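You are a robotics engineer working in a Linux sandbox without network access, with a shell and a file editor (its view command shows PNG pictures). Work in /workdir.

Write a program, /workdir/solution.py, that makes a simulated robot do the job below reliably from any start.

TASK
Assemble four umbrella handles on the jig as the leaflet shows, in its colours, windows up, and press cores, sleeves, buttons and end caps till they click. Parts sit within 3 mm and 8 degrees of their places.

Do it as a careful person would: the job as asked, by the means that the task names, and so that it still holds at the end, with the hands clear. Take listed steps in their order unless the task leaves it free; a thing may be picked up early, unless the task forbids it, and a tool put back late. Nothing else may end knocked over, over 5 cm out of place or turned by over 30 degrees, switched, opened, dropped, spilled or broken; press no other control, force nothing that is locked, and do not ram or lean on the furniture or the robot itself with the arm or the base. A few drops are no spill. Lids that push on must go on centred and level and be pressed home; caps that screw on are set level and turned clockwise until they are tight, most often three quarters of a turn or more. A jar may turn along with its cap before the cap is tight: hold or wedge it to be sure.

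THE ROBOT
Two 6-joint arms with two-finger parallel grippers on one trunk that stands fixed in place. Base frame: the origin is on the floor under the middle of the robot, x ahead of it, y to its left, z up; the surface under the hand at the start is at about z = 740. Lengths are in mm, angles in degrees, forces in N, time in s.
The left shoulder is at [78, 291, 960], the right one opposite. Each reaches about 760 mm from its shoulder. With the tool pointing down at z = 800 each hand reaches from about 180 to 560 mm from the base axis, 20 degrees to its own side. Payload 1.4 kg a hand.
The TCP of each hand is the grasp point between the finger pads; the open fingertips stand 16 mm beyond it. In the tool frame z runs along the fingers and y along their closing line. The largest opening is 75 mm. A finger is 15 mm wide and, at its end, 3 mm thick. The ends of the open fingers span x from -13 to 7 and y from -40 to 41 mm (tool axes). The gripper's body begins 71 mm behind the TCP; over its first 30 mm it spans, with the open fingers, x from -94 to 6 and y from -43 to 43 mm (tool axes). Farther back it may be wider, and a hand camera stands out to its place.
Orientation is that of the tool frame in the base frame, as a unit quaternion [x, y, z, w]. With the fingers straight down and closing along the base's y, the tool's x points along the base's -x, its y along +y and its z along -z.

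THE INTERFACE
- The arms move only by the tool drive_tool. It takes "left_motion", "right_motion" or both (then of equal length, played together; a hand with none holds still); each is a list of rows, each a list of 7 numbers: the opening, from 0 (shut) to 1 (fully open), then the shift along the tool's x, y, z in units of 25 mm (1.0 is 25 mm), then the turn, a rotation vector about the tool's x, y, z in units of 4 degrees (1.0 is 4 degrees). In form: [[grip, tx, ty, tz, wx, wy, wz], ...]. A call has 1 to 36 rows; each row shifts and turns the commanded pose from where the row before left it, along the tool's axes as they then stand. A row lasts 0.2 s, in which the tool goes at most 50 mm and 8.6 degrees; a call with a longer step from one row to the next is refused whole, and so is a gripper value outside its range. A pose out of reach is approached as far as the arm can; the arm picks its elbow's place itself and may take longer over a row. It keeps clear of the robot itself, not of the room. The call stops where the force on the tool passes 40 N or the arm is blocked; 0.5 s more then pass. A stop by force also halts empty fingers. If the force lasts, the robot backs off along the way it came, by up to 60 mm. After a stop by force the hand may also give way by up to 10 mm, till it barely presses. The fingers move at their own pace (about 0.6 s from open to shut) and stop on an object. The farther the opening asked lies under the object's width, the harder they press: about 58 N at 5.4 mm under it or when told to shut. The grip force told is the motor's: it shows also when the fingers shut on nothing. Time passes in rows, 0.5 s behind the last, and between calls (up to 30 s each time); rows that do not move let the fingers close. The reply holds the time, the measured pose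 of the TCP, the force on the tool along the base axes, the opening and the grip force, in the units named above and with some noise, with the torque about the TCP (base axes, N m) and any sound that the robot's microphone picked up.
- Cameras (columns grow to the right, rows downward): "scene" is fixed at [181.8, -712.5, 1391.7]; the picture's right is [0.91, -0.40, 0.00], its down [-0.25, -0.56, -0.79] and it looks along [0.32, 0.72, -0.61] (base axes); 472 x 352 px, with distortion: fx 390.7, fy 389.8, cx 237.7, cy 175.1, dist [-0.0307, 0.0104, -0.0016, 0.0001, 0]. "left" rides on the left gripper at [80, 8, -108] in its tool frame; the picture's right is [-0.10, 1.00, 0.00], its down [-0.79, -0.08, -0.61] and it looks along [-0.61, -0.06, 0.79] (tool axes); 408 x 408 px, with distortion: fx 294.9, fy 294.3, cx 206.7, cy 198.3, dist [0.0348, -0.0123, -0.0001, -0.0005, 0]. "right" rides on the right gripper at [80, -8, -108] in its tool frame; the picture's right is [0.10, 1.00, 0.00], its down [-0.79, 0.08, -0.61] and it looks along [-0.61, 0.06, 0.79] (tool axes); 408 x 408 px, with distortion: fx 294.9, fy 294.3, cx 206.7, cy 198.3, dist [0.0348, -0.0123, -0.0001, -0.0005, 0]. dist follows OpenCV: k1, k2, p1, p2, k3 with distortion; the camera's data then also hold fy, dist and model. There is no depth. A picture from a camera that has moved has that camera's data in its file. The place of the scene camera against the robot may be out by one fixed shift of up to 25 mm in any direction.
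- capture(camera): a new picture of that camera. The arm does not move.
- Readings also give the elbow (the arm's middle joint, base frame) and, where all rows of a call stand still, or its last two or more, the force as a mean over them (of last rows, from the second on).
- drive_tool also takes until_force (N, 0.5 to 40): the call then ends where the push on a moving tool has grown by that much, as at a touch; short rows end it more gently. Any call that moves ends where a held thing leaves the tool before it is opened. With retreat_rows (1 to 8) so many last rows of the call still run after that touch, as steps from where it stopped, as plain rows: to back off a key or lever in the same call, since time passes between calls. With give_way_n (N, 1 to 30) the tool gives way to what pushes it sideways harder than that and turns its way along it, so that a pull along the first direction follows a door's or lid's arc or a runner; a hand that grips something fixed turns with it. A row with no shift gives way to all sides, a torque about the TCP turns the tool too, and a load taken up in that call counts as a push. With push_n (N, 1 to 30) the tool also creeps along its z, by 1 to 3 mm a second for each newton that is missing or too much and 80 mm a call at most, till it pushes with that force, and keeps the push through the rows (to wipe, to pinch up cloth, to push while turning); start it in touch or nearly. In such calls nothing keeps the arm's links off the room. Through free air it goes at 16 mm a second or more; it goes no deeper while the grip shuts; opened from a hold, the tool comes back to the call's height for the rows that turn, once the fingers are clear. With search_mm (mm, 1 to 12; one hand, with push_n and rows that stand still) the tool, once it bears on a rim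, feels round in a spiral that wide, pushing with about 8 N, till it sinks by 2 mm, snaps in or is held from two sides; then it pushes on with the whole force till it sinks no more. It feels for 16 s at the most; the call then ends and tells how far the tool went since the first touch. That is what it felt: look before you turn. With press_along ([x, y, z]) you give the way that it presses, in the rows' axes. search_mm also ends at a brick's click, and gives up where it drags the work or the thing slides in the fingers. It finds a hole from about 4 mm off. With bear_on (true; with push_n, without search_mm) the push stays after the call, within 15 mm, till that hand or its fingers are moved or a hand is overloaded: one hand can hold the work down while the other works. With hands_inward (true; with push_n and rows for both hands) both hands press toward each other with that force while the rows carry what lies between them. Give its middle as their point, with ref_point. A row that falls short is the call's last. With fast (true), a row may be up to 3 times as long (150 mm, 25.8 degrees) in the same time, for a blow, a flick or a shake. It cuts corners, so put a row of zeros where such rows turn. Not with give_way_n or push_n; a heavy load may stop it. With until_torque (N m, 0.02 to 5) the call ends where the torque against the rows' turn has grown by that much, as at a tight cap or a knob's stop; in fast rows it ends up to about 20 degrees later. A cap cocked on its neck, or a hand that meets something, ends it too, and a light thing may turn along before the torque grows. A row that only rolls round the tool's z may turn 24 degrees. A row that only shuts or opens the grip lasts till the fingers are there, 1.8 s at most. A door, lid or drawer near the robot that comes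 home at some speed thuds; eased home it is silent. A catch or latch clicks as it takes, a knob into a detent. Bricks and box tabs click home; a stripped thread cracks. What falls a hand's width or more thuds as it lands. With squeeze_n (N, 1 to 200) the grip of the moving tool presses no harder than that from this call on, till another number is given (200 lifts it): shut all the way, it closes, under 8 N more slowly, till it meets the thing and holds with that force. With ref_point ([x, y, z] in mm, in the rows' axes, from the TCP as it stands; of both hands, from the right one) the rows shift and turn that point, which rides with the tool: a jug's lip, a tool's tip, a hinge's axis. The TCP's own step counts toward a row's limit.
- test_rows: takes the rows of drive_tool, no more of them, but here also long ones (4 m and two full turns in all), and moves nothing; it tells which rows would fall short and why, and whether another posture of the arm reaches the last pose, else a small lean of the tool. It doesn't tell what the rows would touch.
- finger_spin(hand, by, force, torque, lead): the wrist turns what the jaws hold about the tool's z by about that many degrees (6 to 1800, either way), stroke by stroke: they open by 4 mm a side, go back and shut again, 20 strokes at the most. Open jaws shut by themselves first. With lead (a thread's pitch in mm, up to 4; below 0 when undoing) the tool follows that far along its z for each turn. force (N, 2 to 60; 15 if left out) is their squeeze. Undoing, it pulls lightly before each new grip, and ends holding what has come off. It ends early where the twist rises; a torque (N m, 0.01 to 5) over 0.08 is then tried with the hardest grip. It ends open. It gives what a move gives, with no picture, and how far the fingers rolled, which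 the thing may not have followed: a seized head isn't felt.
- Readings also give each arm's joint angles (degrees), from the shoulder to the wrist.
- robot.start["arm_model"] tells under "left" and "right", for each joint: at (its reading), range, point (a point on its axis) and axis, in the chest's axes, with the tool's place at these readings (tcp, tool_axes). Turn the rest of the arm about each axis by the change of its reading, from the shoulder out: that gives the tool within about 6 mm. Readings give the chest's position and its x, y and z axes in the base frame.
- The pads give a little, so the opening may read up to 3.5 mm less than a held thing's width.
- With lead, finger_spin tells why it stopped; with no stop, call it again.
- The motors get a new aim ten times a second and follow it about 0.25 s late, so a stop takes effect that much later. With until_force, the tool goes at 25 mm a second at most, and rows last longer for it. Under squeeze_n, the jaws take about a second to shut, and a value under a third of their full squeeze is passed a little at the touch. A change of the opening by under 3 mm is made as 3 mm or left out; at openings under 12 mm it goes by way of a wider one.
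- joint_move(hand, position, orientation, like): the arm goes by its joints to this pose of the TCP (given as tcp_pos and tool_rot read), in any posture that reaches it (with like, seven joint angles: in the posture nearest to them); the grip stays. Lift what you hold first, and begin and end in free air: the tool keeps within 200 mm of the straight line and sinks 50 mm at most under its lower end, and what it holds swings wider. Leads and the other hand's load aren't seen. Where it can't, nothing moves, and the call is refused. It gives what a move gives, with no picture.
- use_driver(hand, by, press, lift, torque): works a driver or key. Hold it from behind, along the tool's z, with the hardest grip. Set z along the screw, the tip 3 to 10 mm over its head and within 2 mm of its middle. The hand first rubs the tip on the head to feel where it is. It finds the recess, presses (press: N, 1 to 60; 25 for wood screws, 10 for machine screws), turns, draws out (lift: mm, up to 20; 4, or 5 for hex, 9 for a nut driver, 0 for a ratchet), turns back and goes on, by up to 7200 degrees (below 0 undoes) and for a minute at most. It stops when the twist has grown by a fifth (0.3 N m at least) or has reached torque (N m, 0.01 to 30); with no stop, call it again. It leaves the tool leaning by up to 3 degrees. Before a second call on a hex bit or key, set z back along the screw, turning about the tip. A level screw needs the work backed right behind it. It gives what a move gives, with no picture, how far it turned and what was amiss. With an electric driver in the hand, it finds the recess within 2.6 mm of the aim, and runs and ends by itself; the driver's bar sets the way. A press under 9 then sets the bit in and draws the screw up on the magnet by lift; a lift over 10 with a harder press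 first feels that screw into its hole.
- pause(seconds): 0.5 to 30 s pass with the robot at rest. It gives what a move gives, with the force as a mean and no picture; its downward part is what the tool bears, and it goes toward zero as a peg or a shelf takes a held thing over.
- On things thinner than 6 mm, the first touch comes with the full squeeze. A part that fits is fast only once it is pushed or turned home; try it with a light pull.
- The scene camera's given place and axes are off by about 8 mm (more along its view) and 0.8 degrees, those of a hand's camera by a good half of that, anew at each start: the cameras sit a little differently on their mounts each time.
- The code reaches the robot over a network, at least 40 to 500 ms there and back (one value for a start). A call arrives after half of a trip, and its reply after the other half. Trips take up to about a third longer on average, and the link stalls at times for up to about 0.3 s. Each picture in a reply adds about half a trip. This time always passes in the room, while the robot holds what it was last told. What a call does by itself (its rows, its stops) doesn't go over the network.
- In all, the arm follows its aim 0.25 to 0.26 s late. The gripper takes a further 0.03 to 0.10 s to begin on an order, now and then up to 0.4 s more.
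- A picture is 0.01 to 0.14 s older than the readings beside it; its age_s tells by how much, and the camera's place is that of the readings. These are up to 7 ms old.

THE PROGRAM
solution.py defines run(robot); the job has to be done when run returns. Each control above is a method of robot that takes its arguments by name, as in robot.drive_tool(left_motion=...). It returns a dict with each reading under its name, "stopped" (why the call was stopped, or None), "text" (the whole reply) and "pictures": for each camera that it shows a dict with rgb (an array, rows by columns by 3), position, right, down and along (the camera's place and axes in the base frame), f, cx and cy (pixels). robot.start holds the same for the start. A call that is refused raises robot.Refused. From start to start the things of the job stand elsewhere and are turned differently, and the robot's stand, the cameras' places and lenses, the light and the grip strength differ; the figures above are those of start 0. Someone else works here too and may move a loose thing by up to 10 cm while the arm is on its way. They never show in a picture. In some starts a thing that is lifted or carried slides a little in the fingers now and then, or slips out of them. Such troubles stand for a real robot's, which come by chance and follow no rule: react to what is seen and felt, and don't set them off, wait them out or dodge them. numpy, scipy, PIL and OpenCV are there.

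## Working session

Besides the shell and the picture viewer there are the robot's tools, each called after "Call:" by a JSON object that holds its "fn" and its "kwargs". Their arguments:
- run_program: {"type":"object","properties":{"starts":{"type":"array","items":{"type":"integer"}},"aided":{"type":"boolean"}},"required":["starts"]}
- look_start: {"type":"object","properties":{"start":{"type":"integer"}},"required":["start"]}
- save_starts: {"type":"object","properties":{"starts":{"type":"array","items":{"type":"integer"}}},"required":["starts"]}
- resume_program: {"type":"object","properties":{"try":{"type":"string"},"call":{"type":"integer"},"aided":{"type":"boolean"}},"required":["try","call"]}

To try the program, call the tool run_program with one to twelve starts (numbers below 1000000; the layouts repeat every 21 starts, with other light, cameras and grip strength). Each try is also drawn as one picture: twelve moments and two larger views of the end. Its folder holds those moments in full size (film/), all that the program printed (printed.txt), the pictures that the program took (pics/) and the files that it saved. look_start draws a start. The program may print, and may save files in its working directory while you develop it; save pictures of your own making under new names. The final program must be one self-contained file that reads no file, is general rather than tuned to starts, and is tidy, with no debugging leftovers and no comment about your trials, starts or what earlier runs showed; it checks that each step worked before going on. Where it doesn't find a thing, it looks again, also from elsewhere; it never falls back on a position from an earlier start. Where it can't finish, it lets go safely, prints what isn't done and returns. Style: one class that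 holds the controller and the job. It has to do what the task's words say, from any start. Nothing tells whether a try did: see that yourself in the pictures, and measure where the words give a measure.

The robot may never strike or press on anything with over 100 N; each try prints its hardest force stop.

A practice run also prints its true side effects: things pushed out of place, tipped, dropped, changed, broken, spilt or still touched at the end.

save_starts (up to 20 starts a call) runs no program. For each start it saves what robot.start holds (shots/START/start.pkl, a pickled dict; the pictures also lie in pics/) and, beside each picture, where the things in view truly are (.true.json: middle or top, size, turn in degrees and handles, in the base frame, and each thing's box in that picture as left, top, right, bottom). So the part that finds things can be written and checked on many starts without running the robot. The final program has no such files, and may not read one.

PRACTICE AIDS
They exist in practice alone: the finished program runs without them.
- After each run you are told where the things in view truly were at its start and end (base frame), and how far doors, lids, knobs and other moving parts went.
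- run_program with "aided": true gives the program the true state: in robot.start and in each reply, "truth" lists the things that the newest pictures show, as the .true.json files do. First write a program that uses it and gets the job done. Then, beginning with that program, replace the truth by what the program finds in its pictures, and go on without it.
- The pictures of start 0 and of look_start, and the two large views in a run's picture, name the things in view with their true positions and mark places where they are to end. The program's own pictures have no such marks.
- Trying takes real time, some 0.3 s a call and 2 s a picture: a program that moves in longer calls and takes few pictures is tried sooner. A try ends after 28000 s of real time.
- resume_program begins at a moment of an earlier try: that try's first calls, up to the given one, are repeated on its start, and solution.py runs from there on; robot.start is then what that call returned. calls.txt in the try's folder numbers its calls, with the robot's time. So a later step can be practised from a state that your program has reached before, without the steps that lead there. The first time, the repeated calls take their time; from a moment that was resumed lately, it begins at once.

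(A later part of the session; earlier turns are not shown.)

```bash
cd /workdir && cat src/c_models.py dev/ex.py
```

```text
# ---------------------------------------------------------------------------------- the things

TABLE, PEG_HEIGHT, PITCH = 740., 781.8, 80.
PEGS = PITCH * np.array([1.5, .5, -.5, -1.5])
SLEEVES = ('black', 'blue', 'pink', 'teal')
BUTTONS = ('red', 'white', 'black', 'yellow')


def finger_shape(gap):
    """The fingers' edges, and the hand as it hides things from its camera, in the tool's frame."""
    edges, solids = [], [block(-94, 7, -48, 48, -100, -64), block(-94, 7, -gap / 2 - 33, gap / 2 + 33, -72, -63.5)]
    for side in (-1, 1):
        def corners(*points):
            return [(x, side * (gap / 2 + y), z) for x, y, z in points]
        edges.append(path(corners((5.85, 2.83, 15.7), (6.05, 7.45, -11.17), (6.2, 17.88, -36.47)), step=2))
        edges.append(line(*corners((5.8, .1, 15.76), (5.8, 1.7, 15.76)), step=.5))
        if gap > 40:
            edges.append(path(corners((4, 0, 15.9), (-5, 0, 15.9), (-17.24, .04, 2.5), (-28.97, .8, -10.6),
                                      (-43.2, 1.8, -26.2))))
        for cuts in (((16, -5, 2.8), (-11, -29.5, 7.5)), ((-11, -29.5, 7.5), (-56, -78, 28), (-64, -94, 28))):
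            solids.append(np.array(corners(*[(x, y, z) for z, back, thick in cuts for x in (back, 6) for y in (0, thick)])))
    return shape(edges, solids)


def jig_shape(half=159.49, thick=17.33, top=13.95, plate=-33.85, front=-74.15, lx=9.20, lh=5.77, lw=13.72, ih=3.54, iw=4.87,
              collar=8.94, cl=13.95, pin=4.88, pl=24.31, er=3.65, sy=149.54, s1=-64.00, s2=-12.82, sr=4.28):
    edges = [line((x, -half, z), (x, half, z), step=7, weight=weight)
             for x, z, weight in ((0, top, .5), (thick, top, .5), (front, plate, .5), (0, plate, .2))]
    solids = [block(0, thick, -half, half, plate, top), block(front, thick, -half, half, plate - 8, plate)]
    for side in (-1, 1):
        y = side * half
        edges.append(path([(thick, y, top), (0, y, top), (0, y, plate), (front, y, plate)], step=4))
        for x in (s1, s2):
            screw = arc(plate, sr, side * sy, x, count=10, weight=.5)
            edges.append(screw[:, [2, 1, 0, 5, 4, 3, 6, 7]])
    for y in PEGS:
        edges += [rectangle(lx - lh, lx + lh, y - lw, y + lw, top), rectangle(lx - ih, lx + ih, y - iw, y + iw, top),
                  flanks((-cl, y, 0), (0, y, 0), collar, step=3.3), flanks((-pl, y, 0), (-cl, y, 0), pin, step=3.3),
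                  arc(-cl, collar, y, count=14, weight=.5), arc(-pl, er, y, count=8, weight=.5)]
        solids += [drum(-cl, 0, collar, y), drum(-pl, -cl, pin, y)]
    return shape(edges, solids)


def core_shape(front=26.46, back=-1.96, radius=16.76, stem=5.68, tail=-26.46, flat=11.81, f0=2.45, f1=21.36, fw=12.64, s0=7.84, s1=16.07,
               sw=12.35, rim=16.37, brim=16.66):
    edges = [flanks((back, 0, 0), (front - 1, 0, 0), radius, step=2), flanks((tail, 0, 0), (back, 0, 0), stem, step=2),
             arc(front, rim), arc(back, brim), arc(tail, stem, start=-80, end=80, count=7, weight=.6)]
    slot = [rectangle(s0, s1, -sw, sw, flat, step=2, weight=.7), rectangle(f0, f1, -fw, fw, flat, step=2, weight=.4)]
    body = drum(f0, f1, radius)
    body[:, 2] = np.minimum(body[:, 2], flat)
    return marked(edges, slot, [body, drum(back, f0, radius), drum(f1, front, rim), drum(tail, back, stem)])


def sleeve_shape(front=42., back=-35.6, radius=18.85, rim=19.45, brim=19.15, boss=8.55, tail=-42., w0=17.25, w1=35.5, ww=6.8,
                 bulge=19.75):
    angle, sill = np.degrees(np.arcsin(ww / radius)), np.sqrt(radius ** 2 - ww ** 2)
    edges = [flanks((back + 2, 0, 0), (front - 1, 0, 0), bulge, step=3.5), arc(front, rim), arc(back, brim, weight=.6),
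             arc(tail, boss, count=20, weight=.6), flanks((tail, 0, 0), (back, 0, 0), boss, weight=.6)]
    window = [arc(x, radius, start=-.7 * angle, end=.7 * angle, count=8) for x in (w0, w1)]
    window += [line((w0 + 2, y, sill), (w1 - 2, y, sill), step=1.3) for y in (-ww, ww)]
    return marked(edges, window, [drum(back, front, brim), drum(tail, back, boss)])


def cap_shape(front=6.5, back=-5.8, radius=20., rim=19.8, brim=19.):
    edges = [flanks((back + 1, 0, 0), (front, 0, 0), radius, step=1.5), arc(front, rim, count=48), arc(back, brim, count=48)]
    return shape(edges, [np.vstack([drum(front, front, rim), drum(back, back, brim)])])


def rounded_square(half, low, high, lower, upper):
    """Corners (y, z) of a square whose lower and upper corners are rounded."""
    corners = []
    for y, z, radius, start in ((half, high, upper, 0), (half, low, lower, 90), (-half, low, lower, 180), (-half, high, upper, 270)):
        centre = np.array([y, z]) - radius * np.sign([y, z])
        corners += [centre + radius * np.array([np.sin(a), np.cos(a)]) for a in np.radians(start + np.arange(4) * 30)]
    return np.array(corners + corners[:1])


def catch_shape(thick=3.27, half=11.3, low=-12.86, high=11.8, lower=8.38, upper=5.94, ih=7.56, il=-9.58, iu=8.72, ir=4.92, hx=8.63, hy=6.32,
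                top=11.34, under=9.97, rib=12.7):
    outer, inner = rounded_square(half, low, high, lower, upper), rounded_square(ih, il, iu, ir, 2)
    edges = [path([(x, y, z) for y, z in ring[:-1]], step=2.2, weight=weight)
             for x in (-thick, thick) for ring, weight in ((outer, 1), (inner, .6))]
    edges += [line((-hx, y, rib), (hx, y, rib), step=1.8) for y in (-hy, hy)] + [rectangle(-hx, hx, -hy, hy, under, step=1.8, weight=.7)]
    edges += [line((x, 1.8 - hy, top), (x, hy - 1.8, top), step=1.3, weight=.7) for x in (-hx, hx)]
    solids = [np.array([(x, y, z) for x in (-thick, thick) for y, z in (*outer[i:i + 3], *inner[i:i + 3])]) for i in range(0, 16, 2)]
    return shape(edges, solids + [block(-hx, hx, -hy, hy, under, top)])


def button_shape(hx=8.16, hy=5.58, hz=4.15, radius=1.4):
    inner = np.array([hx, hy, hz]) - radius
    corners = block(*np.c_[-inner, inner].ravel())
    edges = [flanks(a, b, radius, step=1.3) for a, b in product(corners, corners) if (a < b).sum() == (a != b).sum() == 1]
    box = inner + .8 * radius
    return shape(edges, [block(*np.c_[-box, box].ravel())])


def tray_shape():
    """The holder with two rails; its frame is in the middle of its plate's top."""
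    edges = [rectangle(-42.2, 42.2, -121.5, 121.5, 0, step=8), block_edges(13.5, 37.7, -113.5, 113.5, 0, 7.8, step=8)]
    edges += [line((x, -113.5, z), (x, 113.5, z), step=8)
              for x, z in ((-29.4, 0), (-29.4, 12.5), (-24.3, 12.5), (-16.4, 12.5), (-11.6, 12.5), (-11.6, 0))]
    return shape(edges, [block(-42.2, 42.2, -121.5, 121.5, -10, 0), block(13.5, 37.7, -113.5, 113.5, 0, 7.8),
                         block(-29.4, -11.6, -113.5, 113.5, 0, 12.5)])


def hand_points(gap):
    """Points on the hand's skin, in the tool's frame: fingers, body, wrist and camera; one set for each gap."""
    return SKIN[:, :3] + np.multiply.outer(gap / 2, SKIN[:, 3:] * (0, 1, 0))


SKIN = np.array(
    [(x, side * y, z, side)
     for z, back, thick in ((16, -5, 2.8), (12, -9, 3.5), (7, -13.5, 4.4), (1, -18.5, 5.4), (-7, -26, 6.8), (-16, -34, 9.5),
                            (-26, -43, 13.7), (-38, -57, 18.5), (-54, -78, 23))
     for x in np.linspace(back, 6.2, 3 if z > 10 else 5) for side in (-1, 1) for y in (0, thick)]
    + list(product((-94, -69, -44, -19, 7), (-46, -23, 0, 23, 46), (-68,), (0,)))
    + list(product((-94, -44, 7), (-46, 46), (-101,), (0,))) + list(product((-80, -8), (-32, 0, 32), (-135, -175), (0,)))
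    + [(x, y, z, 0) for x, z in ((62, -86), (96, -112), (112, -136), (35, -112)) for y in (-32, -11, 11, 32)], float)
BULGES = np.array([(100, 0, -116, 1), (-94, 0, -68, 1)]).T          # the camera's and the body's lowest corners
PAD = shift(3.55, 0, -7)                                            # the tool's place from where its pads meet a round part


def grasp_set(rows, symmetries):
    """Grasps from rows of the tool's pose on the part, the part's width there and a cost."""
    poses, widths, costs = map(np.array, zip(*rows))
    return Record(poses=poses, widths=widths, costs=costs, symmetries=symmetries)


def round_grasps(station, width, best_pitch, most_pitch):
    """Grasps across a round part; the last entry of a row tells whether it can go on the jig so."""
    for lean, pitch, flip in product(range(-180, 180, 10), range(-24, 61, 6), (0, 180)):
        pose = shift(station) @ turn('x', lean) @ turn('z', flip) @ turn('y', -pitch) @ DOWN @ PAD
        yield pose, width, ((pitch - best_pitch) / 18) ** 2, abs(lean) <= 30 and pitch <= most_pitch and not flip


def pinch(rotation, point):
    """The tool's pose that puts the middle of the fingertips' lower edge at a point, and no corner below it."""
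    slope = np.clip(-rotation[2, 0] / .35, -1, 1)
    position = point - apply(rotation, (.5 + 2.5 * slope, 0, 15 - 1.5 * abs(slope)))
    position[2] = point[2] - apply(rotation, [(-5, 0, 16), (6, 0, 16)])[:, 2].min()
    return shift(*position) @ rotation


def small_grasps(level, sides):
    """Grasps of a catch or button: across y from above for the jig, and across any of the sides to move it."""
    for pitch in range(-20, 56, 5):
        yield pinch(turn('y', -pitch) @ DOWN, np.array([0, 0, level])), sides[0][1], ((pitch - 10) / 25) ** 2, True
    for (base, width), angle, flip, bite, aside in product(sides, range(-180, 180, 6), (0, 180), (6, 3.5, 1), (0, -3, 3)):
        pose = base @ turn('z', flip) @ turn('y', -angle) @ DOWN @ shift(aside - .5, 0, bite - 16)
        yield pose, width, (6 - bite) ** 2 / 25 + aside ** 2 / 8, False


def rough_grasps(model, pose):
    """Grasps that aren't square with a small part at a pose, for tight places."""
    turns = inv(frame(pose[:3, :3])) @ np.array([turn('z', yaw) @ turn('y', -pitch) @ turn('x', side) @ DOWN for yaw in range(-120, 121, 10)
                                                 for pitch in range(-18, 49, 6) for side in range(-30, 31, 10)])
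    x, y, z = np.moveaxis(apply(inv(turns), np.vstack(model.solids + [model.edges[::3, :3]])), -1, 0)
    for bite, aside in product((6, 4, 2, 0, -3, -6), (0, -3, 3, -6, 6)):
        def between(margin):
            return (z < bite + margin) & (x - aside < 5.5 + margin) & (x - aside > -5.5 - margin - .9 * (bite - z))
        low, high = (side * np.where(between(3), side * y, -20).max(1) for side in (-1, 1))
        share, span = between(-1.5).mean(1), sum(np.where(between(-1.5), side * y, -20).max(1) for side in (-1, 1))
        for row in np.flatnonzero((share > .2) & (span > .75 * (high - low))):
            cost = 5 + 6 * max(0, .55 - share[row]) + aside ** 2 / 20
            yield turns[row] @ shift(aside - .5, (low[row] + high[row]) / 2, bite - 16), high[row] - low[row], cost


def grounded(model, rotation):
    """The pose of a shape that is turned so and stands on z = 0."""
    return shift(z=-apply(rotation, np.vstack(model.solids))[:, 2].min()) @ rotation


def kind(name, model, grasps, seat, symmetries, rests, tilts=(), leaning=(), patch=None, **facts):
    """A kind of part.

    It goes to its seat (from the peg's root) along `way`, nose first.  It is clear of its mate
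    `clear` before the seat, meets it at `entry`, is surely in it at `inside` and is let go at `short`.
    It lies turned by one of `rests`, or `leaning` on a rail; let go at one of `tilts`, it rights itself.
    """
    rows = list(grasps)
    rests, leaning, tilts = ([grounded(model, rotation) for rotation in turns]
                             for turns in ([np.eye(4), *rests], leaning, [np.eye(4), *tilts]))
    return Record(name=name, shape=model, seat=np.array(seat), grasps=grasp_set([row[:3] for row in rows], symmetries),
                  fitting=grasp_set([row[:3] for row in rows if row[3]], symmetries),
                  rests=rests, leaning=leaning, tilts=tilts,
                  patch=patch or model.solids, middle=patch[0].mean(0) if patch else np.zeros(3), **facts)


def part_kinds():
    """The kinds of parts in the leaflet's order."""
    same, half = np.eye(4), turn('z', 180)
    pushed = dict(way=np.array([1., 0, 0]), round=True, short=0., contrast=(1., 1.), play=(1.2, 1.2), rests=[],
                  tolerance=(2, .5, .5, 2, 1.5, 1.5))
    dropped = dict(way=np.array([0., 0, -1]), round=False, aside=(0, 0), lift=0.)
    catch_sides = [(same, 22.5), (shift(z=10) @ turn('z', 90), 17.2)]
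    button_sides = [(same, 11.2), (turn('z', 90), 16.3), (turn('x', 90), 8.4)]
    kinds = [
        kind('core', core_shape(), round_grasps(9, 33.2, 25, 42), (-41.8, 0, 0), nose=26.5, clear=20, entry=9, inside=5.8, aside=(0, .3), lift=0.,
             colours=['black'] * 4, area=(700, 2200), symmetries=[same], **pushed),
        kind('catch', catch_shape(), small_grasps(-1., catch_sides), (-29.85, 0, 4.2), nose=13, clear=32, entry=21.3, inside=18.1, short=10.5,
             play=(.75, 2), tolerance=(.4, .9, 1.5, 3, 2, 1.5), contrast=(.7, 2.5), colours=['beige'] * 4, area=(90, 750),
             symmetries=[same, half], rests=[turn('y', 77), turn('x', 90)],
             tilts=[turn(axis, side * angle) for axis, angle in (('x', 15), ('y', 6)) for side in (-1, 1)], **dropped),
        kind('sleeve', sleeve_shape(), round_grasps(-4, 39.3, 14, 42), (-55.6, 0, 0), nose=42, clear=62, entry=30.2, inside=27, aside=(0, .8),
             lift=2.2, colours=SLEEVES, area=(1300, 4300), symmetries=[same], **pushed),
        kind('button', button_shape(), small_grasps(.3, button_sides), (-29.5, 0, 21), nose=4.2, clear=16, entry=4., inside=2.6, short=0.,
             play=(1, 1), tolerance=(.5, .5, 1.2, 3, 3, 1.5), contrast=(.6, 3), colours=BUTTONS, area=(55, 400),
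             symmetries=[same, half, turn('x', 180), turn('y', 180)], rests=[turn('x', 90), turn('y', 90)],
             leaning=[turn('x', 40), turn('y', 25), turn('y', 50)],
             tilts=[turn(axis, side * 22) for axis in 'xy' for side in (-1, 1)], **dropped),
        kind('cap', cap_shape(), round_grasps(-.5, 40, 30, 54), (-97.8, 0, 0), nose=6.5, clear=20, entry=6.5, inside=4.6, aside=(0, -.6), lift=0.,
             colours=['white'] * 4, area=(130, 800), symmetries=[turn('x', roll) for roll in range(-30, 31, 10)],
             patch=[np.vstack([arc(x, 20, start=-52, end=52, count=7)[:, :3] for x in (-4, 6)])], **pushed)]
    return {entry.name: entry for entry in kinds}


import sys;sys.path.insert(0,'/workdir/dev')
from dv import *
import traceback,resource
def quiet(): sys.stdout=open('out.txt','w',buffering=1)
class Abort(BaseException): pass
class Proxy:
    limit=2200
    def __init__(s,r): s.r=r; s.n=0; s.start=r.start; s.Refused=r.Refused; s.truth=r.start.get('truth') or []; s.t=0; s.seen={}
    def __getattr__(s,k):
        f=getattr(s.r,k)
        def g(**a):
            s.n+=1
            if s.n>s.limit: raise Abort()
            r=f(**a); s.t=r.get('time_s',s.t)
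            if k=='capture': s.truth=r.get('truth') or []; s.seen.update({t['name']:t for t in s.truth})
            else:
                ex=[l for l in r['text'].split('\n') if l and not l.startswith(('time_s','left_','right_','chest','truth','right joints allow','left joints allow','stops so far','head pan')) and 'hardest press' not in l]
                if ex: print('   [%d] REPLY'%s.n,' | '.join(ex)[:200])
            return r
        return g
def pd(P): return '(%.0f %.0f %.0f) yaw %.0f tilt %.0f'%(*P[:3,3],np.degrees(np.arctan2(P[1,0],P[0,0])),np.degrees(np.arccos(np.clip(P[2,2],-1,1))))
def td(t): return '%s %s %s s%.2f'%(t.colour,t.kind.name,pd(t.pose),t.score)
class X(Assembler):
    def __init__(s,robot):
        quiet(); s.last=None; Assembler.__init__(s,Proxy(robot)); pickle.dump(robot.start,open('start.pkl','wb')); s.resumed=False; s.slot=0
    def save(s,name):
        d={k:v for k,v in s.__dict__.items() if k not in('robot','reply','last','view')}; d['_n']=s.robot.n
        pickle.dump(d,open('state_%04d.pkl'%s.robot.n,'wb')); print('== %s  call %d t %.0f cpu %.0f MB %d'%(name,s.robot.n,s.robot.t,time.process_time(),resource.getrusage(0).ru_maxrss//1024))
    @classmethod
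    def restore(cls,robot,f):
        quiet(); s=cls.__new__(cls); s.last=None; d=load(f); s.robot=Proxy(robot); s.robot.n=d.pop('_n'); s.__dict__.update(d); s.resumed=True
        K=part_kinds()
        for k in K: s.kinds[k].__dict__.update(K[k].__dict__)
        return s
    def keep(s,name,**k):
        v=s.view; a=s.arms[v.hand]
        pickle.dump(dict(tag=name,n=v.n,h=v.hand,gap=v.gap,c=v.command,q=v.joints,truth=s.robot.truth,pose=v.pose,camera=a.camera,jig=s.jig,grip=a.grip if a.held else None,held=a.held and a.held.kind.name,table=a.table.copy(),**k),open('looks.pkl','ab'))
    def near(s,th,r=45):
        T=sorted([t for t in s.robot.truth if t['name'].endswith(th.kind.name)],key=lambda t:norm(t['centre']-th.pose[:3,3]))
        return ' | true %s (%.0f %.0f %.0f) yaw %s tilt %s'%(T[0]['name'],*T[0]['centre'],T[0].get('yaw'),T[0].get('tilt')) if T and norm(T[0]['centre']-th.pose[:3,3])<r else ' | no truth near'
    def off(s,h):
        a=s.arms[h]; o=s.offset(h,s.slot); return '%.1f (%.1f %.1f) r%s'%(o[0],*o[1],np.round(untwist(inv(s.jig)@s.tool(h)@a.grip)[3:],1))
    # ---- logged steps
    def look(s,h):
        s.view=Assembler.look(s,h); s.view.n=s.robot.n; s.keep('look'); return s.view
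    def find_all(s):
        if s.resumed: return True
        r=Assembler.find_all(s); print('FIND_ALL',r); return r
    def clear_jig(s):
        if any(s.in_the_way(t.pose[:3,3]) for t in s.loose('catch')+s.loose('button')): s.save('clear')
        return Assembler.clear_jig(s)
    def fit_part(s,kind,slot):
        if not s.fitted(kind,slot): s.slot=slot; s.save('%s %d'%(kind.name,slot))
        return Assembler.fit_part(s,kind,slot)
    def recover(s):
        print('   in',' < '.join(f.name for f in traceback.extract_tb(sys.exc_info()[2])[::-1] if 'prog.py' in f.filename),'call',s.robot.n); Assembler.recover(s)
    def find_jig(s,v):
        r=Assembler.find_jig(s,v); print('   find_jig',v.hand,r,'Q %.2f'%(s.last.quality if s.last else 0),pd(s.jig)); return r
    def take_stock(s,views):
        pickle.dump(dict(calls=[v.n for v in views],errors=s.errors,doubt=s.doubt,arms={h:(a.camera,a.table) for h,a in s.arms.items()}),open('survey_%04d.pkl'%s.robot.n,'wb'))
        Assembler.take_stock(s,views); print('STOCK call',s.robot.n,'fixtures',[('tray '+pd(f.pose)) if len(f.shape.edges) else np.round(f.shape.solids[0].mean(0)).tolist() for f in s.fixtures])
        for t in s.loose(): print('     ',td(t))
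    def inspect(s,th):
        t=td(th); n=s.robot.n; r=Assembler.inspect(s,th); print('  inspect[%d+%d] %s -> %s'%(n,s.robot.n-n,t,pd(th.pose)+' s%.2f'%th.score+s.near(th) if r else 'NONE'+s.near(th,130))); return r
    def feel_floor(s,th,v): r=Assembler.feel_floor(s,th,v); print('   floor %.2f'%r)
    def press_button(s,h,th,slot,c):
        n=s.robot.n; r=Assembler.press_button(s,h,th,slot,c); print('  BUTTON[%d]'%n,r,s.near(Record(kind=th.kind,pose=s.seat(th.kind,slot))),'seat',s.seat(th.kind,slot)[:3,3]); return r
    def poke(s,h,p): Assembler.poke(s,h,p); print('   poke',(s.tool(h)-pinch(frame(s.tool(h)[:3,:3]),p))[:3,3])
    def shift_aside(s,th,slot,direct=None):
        print('  stage? %s direct %s'%(td(th),direct and '%s %.1f'%(direct.hand,direct.cost))); r=Assembler.shift_aside(s,th,slot,direct)
        if r: print('  STAGED',td(th),'call',s.robot.n)
        return r
    def pick(s,th,plan,exact):
        print('  pick[%d] %s cost %.1f w %.1f open %.1f'%(s.robot.n,plan.hand,plan.cost,plan.width,plan.opening),np.round(untwist(plan.grasp@DOWN),1),'tool',np.round(untwist(plan.start@plan.grasp@DOWN)[3:])); Assembler.pick(s,th,plan,exact)
    def mount(s,h,slot):
        print('  mount[%d]'%s.robot.n); th=s.arms[h].held; Assembler.mount(s,h,slot); print('  MOUNTED',th.kind.name,slot,'clicks',s.clicks)
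    def enter(s,h,slot,b):
        r=Assembler.enter(s,h,slot,b); print('  entered[%d]'%s.robot.n,r); return r
    def settle(s,h,*a,**k):
        n=s.robot.n; r=Assembler.settle(s,h,*a,**k); print('   settle %.2f in %d'%(r,s.robot.n-n)); return r
    def press(s,h,d):
        p=s.tool(h)[:3,3]; r=Assembler.press(s,h,d); print('  press[%d]'%s.robot.n,r,'at',s.force,'of %.1f'%norm(s.strongest(h,s.arms[h].joints,d,0)),s.tool(h)[:3,3]-p); return r
    def slide(s,h,slot,goal):
        o=s.off(h); r=Assembler.slide(s,h,slot,goal); print('   slide',o,'->',s.off(h)); return r
    def nudge(s,h,*a): Assembler.nudge(s,h,*a); print('   nudge',a[1:],s.off(h) if s.arms[h].held else '')
    def note_touch(s,h,e): print('   touch %.2f'%e); Assembler.note_touch(s,h,e)
    def locate(s,th,v):
        P=th.pose; q=Assembler.locate(s,th,v); print('   locate[%d] %s Q %.2f'%(v.n,th.kind.name,q),untwist(inv(P)@th.pose),s.near(th)); s.keep('loc',kind=th.kind.name,thing=th.pose); return q
    def check_grip(s,v):
        a=s.arms[v.hand]; P=a.first_grip; q=Assembler.check_grip(s,v); print('   grip[%d] gap %.1f Q %.2f'%(v.n,a.gap,q),untwist(inv(P)@a.grip),'' if P is a.first_grip else 'SLID'); s.keep('grip'); return q
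    def sight_jig(s,v,b=None):
        P=inv(v.pose)@s.jig; s.last=None; r=Assembler.sight_jig(s,v,b); print('   jig[%d]'%v.n,r,'Q %.2f'%(s.last.quality if s.last else 0),untwist(inv(P)@inv(v.pose)@s.jig)); s.keep('jig'); return r
    def check_catch(s,h,th,slot):
        try: Assembler.check_catch(s,h,th,slot)
        finally: print('  catch check[%d]'%s.robot.n,s.near(Record(kind=th.kind,pose=s.seat(th.kind,slot))))
def go(robot,resume=None,cls=X):
    s=cls.restore(robot,resume) if resume else cls(robot)
    try: s.assemble(); s.save('end')
    except Abort: print('ABORT')
    except Exception: traceback.print_exc(file=sys.stdout)
    for h,a in s.arms.items(): print('drag',h,a.drag.ravel())
```

```bash
cd /workdir && cat src/b_vision.py
```

```text
# ---------------------------------------------------------------------------------- shapes
# A shape holds sample points of its edges (place, direction, radius, weight; a radius makes the
# point an outline of a round face) and the convex solids that it hides things with.


def line(start, end, step=2.5, weight=1., radius=0.):
    start, end = np.array(start, float), np.array(end, float)
    length = norm(end - start)
    count = max(1, int(length / step + .5))
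    trim = min(.7, length / 4)
    along = trim + (np.arange(count)[:, None] + .5) / count * (length - 2 * trim)
    rest = np.tile(np.r_[(end - start) / length, radius, weight], (count, 1))
    return np.c_[start + along * (end - start) / length, rest]


def path(corners, **options):
    return np.vstack([line(a, b, **options) for a, b in zip(corners, corners[1:])])


def rectangle(x0, x1, y0, y1, z, **options):
    return path([(x0, y0, z), (x1, y0, z), (x1, y1, z), (x0, y1, z), (x0, y0, z)], **options)


def arc(x, radius, y=0., z=0., start=0., end=360., count=36, weight=1.):
    """Points of a circle round a line along x; angles count from z toward y."""
    angle = np.radians(start + (np.arange(count) + .5) / count * (end - start))
    sin, cos, one = np.sin(angle), np.cos(angle), np.ones(count)
    return np.c_[x * one, y + radius * sin, z + radius * cos, 0 * one, cos, -sin, 0 * one, weight * one]


def flanks(start, end, radius, **options):
    return np.vstack([line(start, end, radius=side * radius, **options) for side in (-1, 1)])


def block(x0, x1, y0, y1, z0, z1):
    return np.array(list(product((x0, x1), (y0, y1), (z0, z1))), float)


def block_edges(x0, x1, y0, y1, z0, z1, **options):
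    posts = [line((x, y, z0), (x, y, z1), **options) for x in (x0, x1) for y in (y0, y1)]
    return np.vstack(posts + [rectangle(x0, x1, y0, y1, z, **options) for z in (z0, z1)])


def drum(x0, x1, radius, y=0.):
    return np.vstack([arc(x, radius, y, start=11.25, end=371.25, count=16)[:, :3] for x in (x0, x1)])


def shape(edges, solids):
    planes = np.tile([0., 0, 0, -99], (len(solids), 20, 1))
    for row, solid in zip(planes, solids):
        faces = np.unique(np.round(ConvexHull(solid).equations, 3) + 0., axis=0)
        row[:len(faces)] = faces
    return Record(edges=np.vstack(edges), planes=planes, solids=solids)


def marked(edges, mark, solids):
    """A round shape with a mark that shows how it is rolled."""
    return Record(**vars(shape(edges + mark, solids)), mark=shape(mark, solids))


def plain(solids):
    return shape([np.zeros((0, 8))], solids)


def combine(placed):
    """One shape from (pose, shape) pairs."""
    edges = [np.c_[apply(pose, s.edges[:, :3]), s.edges[:, 3:6] @ pose[:3, :3].T, s.edges[:, 6:]]
             for pose, s in placed]
    solids = [apply(pose, solid) for pose, s in placed for solid in s.solids]
    return Record(edges=np.vstack(edges), planes=np.vstack([s.planes @ inv(pose) for pose, s in placed]), solids=solids,
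                  bounds=np.array([(solid.min(0), solid.max(0)) for solid in solids]))


def distance(points, scene):
    """How far points are from the table and from a scene's solids."""
    flat = points.reshape(-1, 3).astype(np.float32)
    gaps = flat[:, 2] - TABLE
    close = (scene.bounds[:, 0] < flat.max(0) + 15).all(1) & (scene.bounds[:, 1] > flat.min(0) - 15).all(1)
    for planes, (low, high) in zip(scene.planes[close].astype(np.float32), scene.bounds[close]):
        near = ((flat > low - 15) & (flat < high + 15)).all(1)
        gaps[near] = np.minimum(gaps[near], (flat[near] @ planes[:, :3].T + planes[:, 3]).max(1))
    return gaps.reshape(points.shape[:-1])


# ---------------------------------------------------------------------------------- pictures


def project(lens, points):
    depth = np.maximum(points[..., 2], 1.)
    x, y = points[..., 0] / depth, points[..., 1] / depth
    k1, k2, p1, p2 = lens['dist'][:4]
    r2 = np.minimum(x * x + y * y, 2.)
    gain = 1 + r2 * (k1 + r2 * k2)
    return np.stack([lens['cx'] + lens['f'] * (x * gain + 2 * p1 * x * y + p2 * (r2 + 2 * x * x)),
                     lens['cy'] + lens['fy'] * (y * gain + 2 * p2 * x * y + p1 * (r2 + 2 * y * y))], -1)


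def rays(lens, pixels):
    matrix = np.array([[lens['f'], 0, lens['cx']], [0, lens['fy'], lens['cy']], [0, 0, 1]])
    flat = cv2.undistortPoints(np.array(pixels, float).reshape(-1, 1, 2), matrix, np.array(lens['dist'], float))
    return np.c_[flat[:, 0], np.ones(len(flat))]


def sample(image, pixels, method=cv2.INTER_LINEAR):
    return cv2.remap(image, pixels.astype(np.float32), None, method, borderMode=cv2.BORDER_REPLICATE)


def prepare(picture, table):
    """A picture in which the table is mid grey; `table` is its tone as the camera gives it.

    A tone holds the logarithms of green, of red over green and of green over blue.
    """
    rgb = picture['rgb'].astype(np.float32)
    rgb *= 170 / max(np.percentile(rgb[::4, ::4, 1], 85), 30)
    logs = np.log(cv2.GaussianBlur(rgb, (0, 0), .7) + 10)
    tone = cv2.transform(logs, np.float32([[0, 1, 0], [1, -1, 0], [0, 1, -1]])) - np.float32(table)
    rgb *= np.exp(np.float32([-1.07 * table[1], 0, 1.07 * table[2]]))
    return Record(lens=picture, rgb=np.uint16(rgb + .5), tone=tone, blockers=np.zeros((0, 20, 4)))


def sharpen(view, light=1., colour=1.):
    """The view ready for edge work, with these weights on brightness and on colour."""
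    mix = np.float32([[.3, .5, .2], [1.1, -1.1, 0], [.5, .5, -1]]) * np.float32([[light], [colour], [colour]])
    image = cv2.GaussianBlur(cv2.transform(np.float32(view.rgb), mix), (0, 0), .6)
    dx, dy = (cv2.Sobel(image, -1, *order, scale=.125) for order in ((1, 0), (0, 1)))
    xx, xy, yy = (cv2.transform(a, np.ones((1, 3), np.float32)) for a in (dx * dx, dx * dy, dy * dy))
    size = np.sqrt(xx + yy)
    gain = 1 / ((size + 1e-3) * (size + 4))
    fine = cv2.resize(image, None, fx=2, fy=2, interpolation=cv2.INTER_CUBIC)
    return Record(**{**vars(view), 'fine': fine, 'slant': cv2.merge([(xx - yy) * gain, 2 * xy * gain])})


def hidden(points, planes, margin):
    """Which points the solids hide from the camera; both are in the camera's frame."""
    slope = (points @ planes[..., :3].reshape(-1, 3).T).reshape(len(points), *planes.shape[:2]).astype(np.float32)
    cross = (margin - planes[..., 3]).astype(np.float32) / np.where(np.abs(slope) < 1e-6, np.float32(1e-6), slope)
    enter = np.where(slope < -1e-6, cross, 0).max(2)
    leave = np.where(slope >= -1e-6, cross, 1).min(2)
    return (np.maximum(enter, 0) < np.minimum(leave, 1)).any(1)


def visible(view, pose, model, blockers=None):
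    """The model's edge points that the camera can see, with their numbers."""
    edges = model.edges.copy()
    sight = edges[:, :3] - inv(pose)[:3, 3]
    sight -= edges[:, 3:6] * (sight * edges[:, 3:6]).sum(1, keepdims=True)
    lean = np.clip(edges[:, 6:7] / norm(sight, axis=1, keepdims=True), -1, 1)
    edges[:, :3] += edges[:, 6:7] * (np.sqrt(1 - lean ** 2) * unit(np.cross(edges[:, 3:6], sight)) - lean * unit(sight))
    points = apply(pose, edges[:, :3])
    pixels = project(view.lens, points)
    seen = (points[:, 2] > 20) & (pixels > 3).all(1) & (pixels < np.array(view.rgb.shape[1::-1]) - 4).all(1)
    for planes, margin in ((view.blockers, 1.2), (blockers, .6), (model.planes @ inv(pose), -.25)):
        if planes is not None and len(planes) and seen.any():
            seen[seen] = ~hidden(points[seen], planes, margin)
    return edges[seen], np.flatnonzero(seen)


def outline(view, pose, edges):
    """The pixels of edge points, their normals, and how far a twist of the pose moves them."""
    points = apply(pose, edges[:, :3])
    pixels = project(view.lens, points)
    tangent = unit(project(view.lens, points + .2 * edges[:, 3:6] @ pose[:3, :3].T) - pixels)
    normal = np.c_[-tangent[:, 1], tangent[:, 0]]
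    depth = points[:, 2:]
    pull = np.c_[normal, -(normal * points[:, :2]).sum(1, keepdims=True) / depth] @ pose[:3, :3]
    pull *= view.lens['f'] / depth
    return pixels, normal, np.c_[pull, np.radians(np.cross(edges[:, :3], pull))]


def match(view, pixels, normal, width):
    """The offset of the likeliest picture edge along each normal, and how distinct it is."""
    steps = np.arange(-2.5 * width - 1.5, 2.5 * width + 1.6, .5)
    places = 2 * (pixels[:, None] + steps[:, None] * normal[:, None]) + .5
    tangent = normal[:, None, ::-1] * [1, -1]
    profile = sum(sample(view.fine, places + side * tangent) for side in (-2.4, 0, 2.4)) / 3
    strength = norm(profile[:, 2:] - profile[:, :-2], axis=2)
    before, middle, after = strength[:, :-2], strength[:, 1:-1], strength[:, 2:]
    score = (middle >= before) * (middle > after) * (middle > 1.8) * np.sqrt(middle)
    score = score * np.exp(-.5 * (steps[2:-2] / width) ** 2)
    best = np.arange(len(pixels)), score.argmax(1)
    a, b, c = before[best], middle[best], after[best]
    offset = steps[2:-2][best[1]] + .25 * (a - c) / np.minimum(a - 2 * b + c, -1e-6)
    found = score[best] > 0
    return np.where(found, offset, 0), found * b * b / (b * b + 20)


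def best_slide(view, pixels, normal, weight, reach):
    """The shift in the picture, up to `reach` pixels, that lays the points best on its edges."""
    steps = np.linspace(-reach, reach, 2 * int(reach / 1.3) + 3)
    slides = np.stack(np.meshgrid(steps, steps), -1).reshape(-1, 2)
    keep = slice(None, None, 1 + len(pixels) // 150)
    slant = sample(view.slant, pixels[keep, None] + slides)
    nx, ny = normal[keep, :1], normal[keep, 1:]
    score = weight[keep] @ np.maximum(slant[..., 0] * (nx * nx - ny * ny) + slant[..., 1] * 2 * nx * ny, 0)
    return slides[np.argmax(score * np.exp(-.15 * (slides ** 2).sum(1) / reach ** 2))]


def fit(view, model, guess, covariance, blockers=None, reach=0., widths=(3, 2, 1.4, 1, 1), start=None):
    """Fits a model's edges to a picture.  Poses are in the camera's frame.

    Gives the pose, the information that the picture adds on it, the share of the edges that
    agree with the picture, and their number.
    """
    prior, pose = inv(covariance), guess if start is None else start
    for index, width in enumerate(widths):
        if index in (0, 2, len(widths) - 1):
            edges = visible(view, pose, model, blockers)[0]
        if len(edges) < 8:
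            return Record(pose=guess, information=np.zeros((6, 6)), quality=0., support=0.)
        pixels, normal, jacobian = outline(view, pose, edges)
        slide = best_slide(view, pixels, normal, edges[:, 7], reach) if reach and not index else np.zeros(2)
        offset, distinct = match(view, pixels + slide, normal, width)
        error, residual, pull = offset + normal @ slide, offset, untwist(inv(pose) @ guess)
        for _ in range(3):
            weight = edges[:, 7] * distinct / (1 + (2 * residual / width) ** 2) / (.7 * width) ** 2
            information = jacobian.T @ (jacobian * weight[:, None])
            step = np.linalg.solve(information + prior, jacobian.T @ (weight * error) + prior @ pull)
            residual = error - jacobian @ step
        pose = pose @ twist(step)
    slant = sample(view.slant, (pixels + (error - residual)[:, None] * normal)[None])[0]
    aligned = (slant[:, 0] * (normal[:, 0] ** 2 - normal[:, 1] ** 2) + 2 * slant[:, 1] * normal.prod(1)) / (norm(slant, axis=1) + .1)
    support = float(edges[:, 7] @ (distinct * np.clip(aligned / .7, 0, 1) * np.exp(-.5 * (residual / .7) ** 2)))
    return Record(pose=pose, information=information, quality=support / edges[:, 7].sum(), support=support)


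def pin(view, guess, covariance, points, pixels):
    """The likeliest pose near the guess that puts these points of a model on these pixels."""
    pose, prior = guess, inv(covariance)
    for _ in range(3):
        now = project(view.lens, apply(pose, points))
        jacobian = np.stack([(project(view.lens, apply(pose @ twist(step), points)) - now).ravel() / .01
                             for step in .01 * np.eye(6)], 1)
        pull = jacobian.T @ (pixels - now).ravel() + prior @ untwist(inv(pose) @ guess)
        pose = pose @ twist(np.linalg.solve(jacobian.T @ jacobian + prior, pull))
    return pose


def cover(view, solids, grow=0):
    """The mask of the pixels that convex solids cover; their corners are in the camera's frame."""
    mask = np.zeros(view.rgb.shape[:2], np.uint8)
    for solid in solids:
        if solid[:, 2].min() > 5:
            cv2.fillConvexPoly(mask, cv2.convexHull(np.round(8 * project(view.lens, solid)).astype(np.int32)), 1, shift=3)
    return cv2.dilate(mask, np.ones((2 * grow + 1,) * 2, np.uint8)) > 0


def on_level(view, pixels, height):
    """Where the rays of these pixels meet a level plane; rays that don't are carried far off."""
    directions = rays(view.lens, pixels) @ view.pose[:3, :3].T
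    return view.pose[:3, 3] + directions * (height - view.pose[2, 3]) / np.minimum(directions[:, 2:], -.02)


def in_sight(view, places):
    """The pixels of places, and which of them are in the picture and clear of the hand."""
    points = apply(inv(view.pose), places)
    pixels = project(view.lens, points)
    inside = (norm(points[..., :2], axis=-1) < 1.1 * points[..., 2]) & ((pixels > 1) & (pixels < len(view.rgb) - 2)).all(-1)
    columns, rows = np.moveaxis(np.clip(pixels + .5, 0, len(view.rgb) - 1).astype(int), -1, 0)
    return pixels, inside & view.free[rows, columns]


def painted(tone, colour):
    """Which pixels show a colour; their tone is taken against the table's."""
    light, red, yellow = np.moveaxis(tone, -1, 0)
    return {'red': lambda: (red > .55) & (yellow < .3) & (light < -.45),
            'yellow': lambda: (yellow > .55) & (red < .3) & (light > -.9),
            'blue': lambda: (yellow < -.42) & (red < -.12),
            'pink': lambda: (red > .16) & (red < .6) & (yellow < -.13) & (light > -.9),
            'teal': lambda: (red < -.36) & (yellow > -.42),
            'black': lambda: (light < -.62) & (np.abs(red + .05) < .13) & (yellow < -.02) & (yellow > -.38),
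            'white': lambda: (light > -.9) & (np.abs(red + .05) < .09) & (yellow < -.06) & (yellow > -.38),
            'beige': lambda: (yellow > .09) & (yellow < .55) & (red > .02) & (red < .03 + .55 * yellow) & (light > -.9),
            'wood': lambda: (red > .085) & (red < .35) & (yellow > .02) & (yellow < .5),
            'table': lambda: (light > -.6) & (np.abs(red) < .06) & (yellow > -.06) & (yellow < .1)}[colour]()


def patches(view, colour):
    """The mask of a colour off the hand.  The pale colours have to stand out from what is round them."""
    tone = view.tone
    if colour in ('white', 'beige'):
        coarse = cv2.medianBlur(np.clip(128 + tone[::4, ::4] * (90, 300, 300), 0, 255).astype(np.uint8), 17)
        ground = (cv2.resize(coarse, view.free.shape) - 128.) / (90, 300, 300)
        if colour == 'beige':
            return painted(tone - np.clip(ground[..., 2:], 0, .075) * (0, .5, 1), colour) & view.free
        mask = painted(tone, colour) & ((ground[..., 2] - tone[..., 2] > .07) | (np.abs(ground[..., 0] - tone[..., 0]) > .1))
        return (cv2.morphologyEx(mask.astype(np.uint8), cv2.MORPH_CLOSE, np.ones((3, 3))) > 0) & view.free
    return painted(tone, colour) & view.free


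def coloured(view, pose, solids, colour):
    """The share of what can be seen of solids that shows a colour; their pose is in the camera's frame."""
    mask = cover(view, [apply(pose, solid) for solid in solids]) & view.free
    return (painted(view.tone[mask], colour).sum() + .5) / (mask.sum() + 1)


def blobs(view, mask, height, smallest, largest):
    """The patches of a mask whose area across the view, in mm2, is within bounds if they lie at this height."""
    labels, stats, centres = cv2.connectedComponentsWithStats(mask.astype(np.uint8), connectivity=4)[1:]
    places = on_level(view, centres, height)
    offsets = apply(inv(view.pose), places)
    areas = stats[:, 4] * offsets[:, 2] ** 3 / norm(offsets, axis=1) / view.lens['f'] ** 2
    found = []
    for index in np.flatnonzero((areas > smallest) & (areas < largest) & (stats[:, 4] > 15) & (norm(offsets, axis=1) < 520)):
        size = int(2.2 * stats[index, 2:4].max()) + 10
        corner = (centres[index] - size / 2).astype(int)
        window = np.stack(np.meshgrid(*(corner[:, None] + np.arange(size))), -1).astype(np.float32)
        own, free, rgb = (cv2.remap(image.astype(np.float32), window, None, cv2.INTER_NEAREST)
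                          for image in (labels == index, view.free, view.rgb))
        wider = cv2.dilate(own, np.ones((3, 3)))
        inner, outer = (norm(rgb - cv2.blur(rgb * part[..., None], (7, 7)) / (cv2.blur(part, (7, 7))[..., None] + 1e-6), axis=2)
                        for part in (own, 1 - wider))
        found.append(Record(view=view, pixel=centres[index], place=places[index], range=offsets[index, 2] + 150 * (wider > free).any(),
                            corner=corner, own=(own + wider * (inner < outer)) > 0, free=free > 0))
    return found


def overlap(blob, pose, solids, rounds=0):
    """How well solids cover a patch after so many shifts toward it, and their pose then (in the camera's frame)."""
    lens, ends = blob.view.lens, np.cumsum([len(solid) for solid in solids])[:-1]
    corners, slide = project(lens, apply(pose, np.vstack(solids))) - blob.corner, np.zeros(2)
    for left in range(rounds, -1, -1):
        mask = np.zeros(blob.own.shape, np.uint8)
        for solid in np.split(np.round(8 * (corners + slide)).astype(np.int32), ends):
            cv2.fillConvexPoly(mask, cv2.convexHull(solid), 1, shift=3)
        mask &= blob.free
        moments = cv2.moments(mask, True)
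        if left and moments['m00']:
            slide += blob.pixel - blob.corner - np.array([moments['m10'], moments['m01']]) / moments['m00']
    return (mask & blob.own).sum() / (mask | blob.own).sum(), shift(*slide * pose[2, 3] / lens['f']) @ pose


def upright_doubt(pose, shifts, turns):
    """The covariance of a pose's twist, from standard deviations along the base's axes."""
    back = adjoint(frame(pose[:3, :3].T))
    return back @ spread(shifts, turns) @ back.T


def measure(view, kind, pose, doubt, **options):
    """Fits a part to a view, which tells its distance only roughly; `place` and `doubt` are what is then known of it."""
    guess = inv(view.pose) @ pose
    sight = np.r_[inv(guess)[:3, 3], 0, 0, 0]
    depth = np.outer(sight, sight) * .16 / kind.area[1]
    result = fit(view, kind.shape, guess, doubt + depth, **options)
    result.place = pose @ twist(doubt @ inv(doubt + depth) @ untwist(inv(guess) @ result.pose))
    result.doubt = inv(inv(doubt) + inv(inv(result.information / 4 + 1e-6 * np.eye(6)) + depth))
    return result


def mark_scores(view, model, pose, rolls):
    """How clearly a round part's mark shows at each of some rolls; the pose is in the camera's frame."""
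    fits = [fit(view, model.mark, pose @ turn('x', roll), spread(.4, [1.5, .3, .3]), widths=(1.6, 1, 1)) for roll in rolls]
    return np.array([result.support * (1 - .25 / max(result.quality, .01)) for result in fits])


def find_roll(model, pose, views, unseen):
    """The pose of a round part rolled to where its mark is seen, or else by the angle `unseen`."""
    rolls, scores = np.arange(-90, 91, 5), 0
    for view in map(sharpen, views):
        body = fit(view, model, inv(view.pose) @ pose, upright_doubt(pose, (6, 6, 3), (.1, 2, 4)), reach=12).pose
        scores += mark_scores(view, model, body, rolls) + 3 * (np.abs(rolls) < 8)
    return pose @ turn('x', rolls[np.argmax(scores)] if scores.max() > 10 * len(views) else unseen)


def identify(kind, sightings, floor, rests):
    """The pose of a part that best explains its patches in some views, and how well it does."""
    def usual(pose):
        return .03 * pose[2, 2] + .05 * kind.round * (pose[0, 0] > 0)

    guesses, views = [], [sharpen(blob.view, *kind.contrast) for blob in sightings]
    for rest, yaw in product(rests, range(-180, 180, 15)):
        place = on_level(views[0], sightings[0].pixel, floor + apply(rest, kind.middle)[2])[0]
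        pose = shift(*place[:2], floor) @ turn('z', yaw) @ rest
        laid = [overlap(blob, inv(blob.view.pose) @ pose, kind.patch, 2) for blob in sightings]
        score = np.mean([share for share, _ in laid]) + usual(pose)
        guesses.append((score, pose, [start for _, start in laid]))
    results = []
    for _, pose, starts in sorted(guesses, key=lambda guess: -guess[0])[:6]:
        doubt, scores, places = upright_doubt(pose, (6, 6, 1.5), (2, 2, 10)), [], []
        for blob, view, start in zip(sightings[::-1], views[::-1], starts[::-1]):
            sight = view.pose[:3, :3] @ start[:3, 3]
            place = view.pose[:3, 3] + sight * (pose[2, 3] - view.pose[2, 3]) / sight[2]
            result = measure(view, kind, frame(pose[:3, :3], place), doubt, widths=(2.5, 2, 1.4, 1, 1))
            scores.append(.7 * overlap(blob, result.pose, kind.patch)[0] + .4 * result.quality)
            places.append(result.place[:3, 3])
            pose = frame(result.place[:3, :3], pose[:3, 3])
        place = np.average(places, 0, [blob.range ** -4. for blob in sightings[::-1]])
        results.append((np.mean(scores) + usual(pose), frame(pose[:3, :3], place)))
    return max(results, key=lambda result: result[0])
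```

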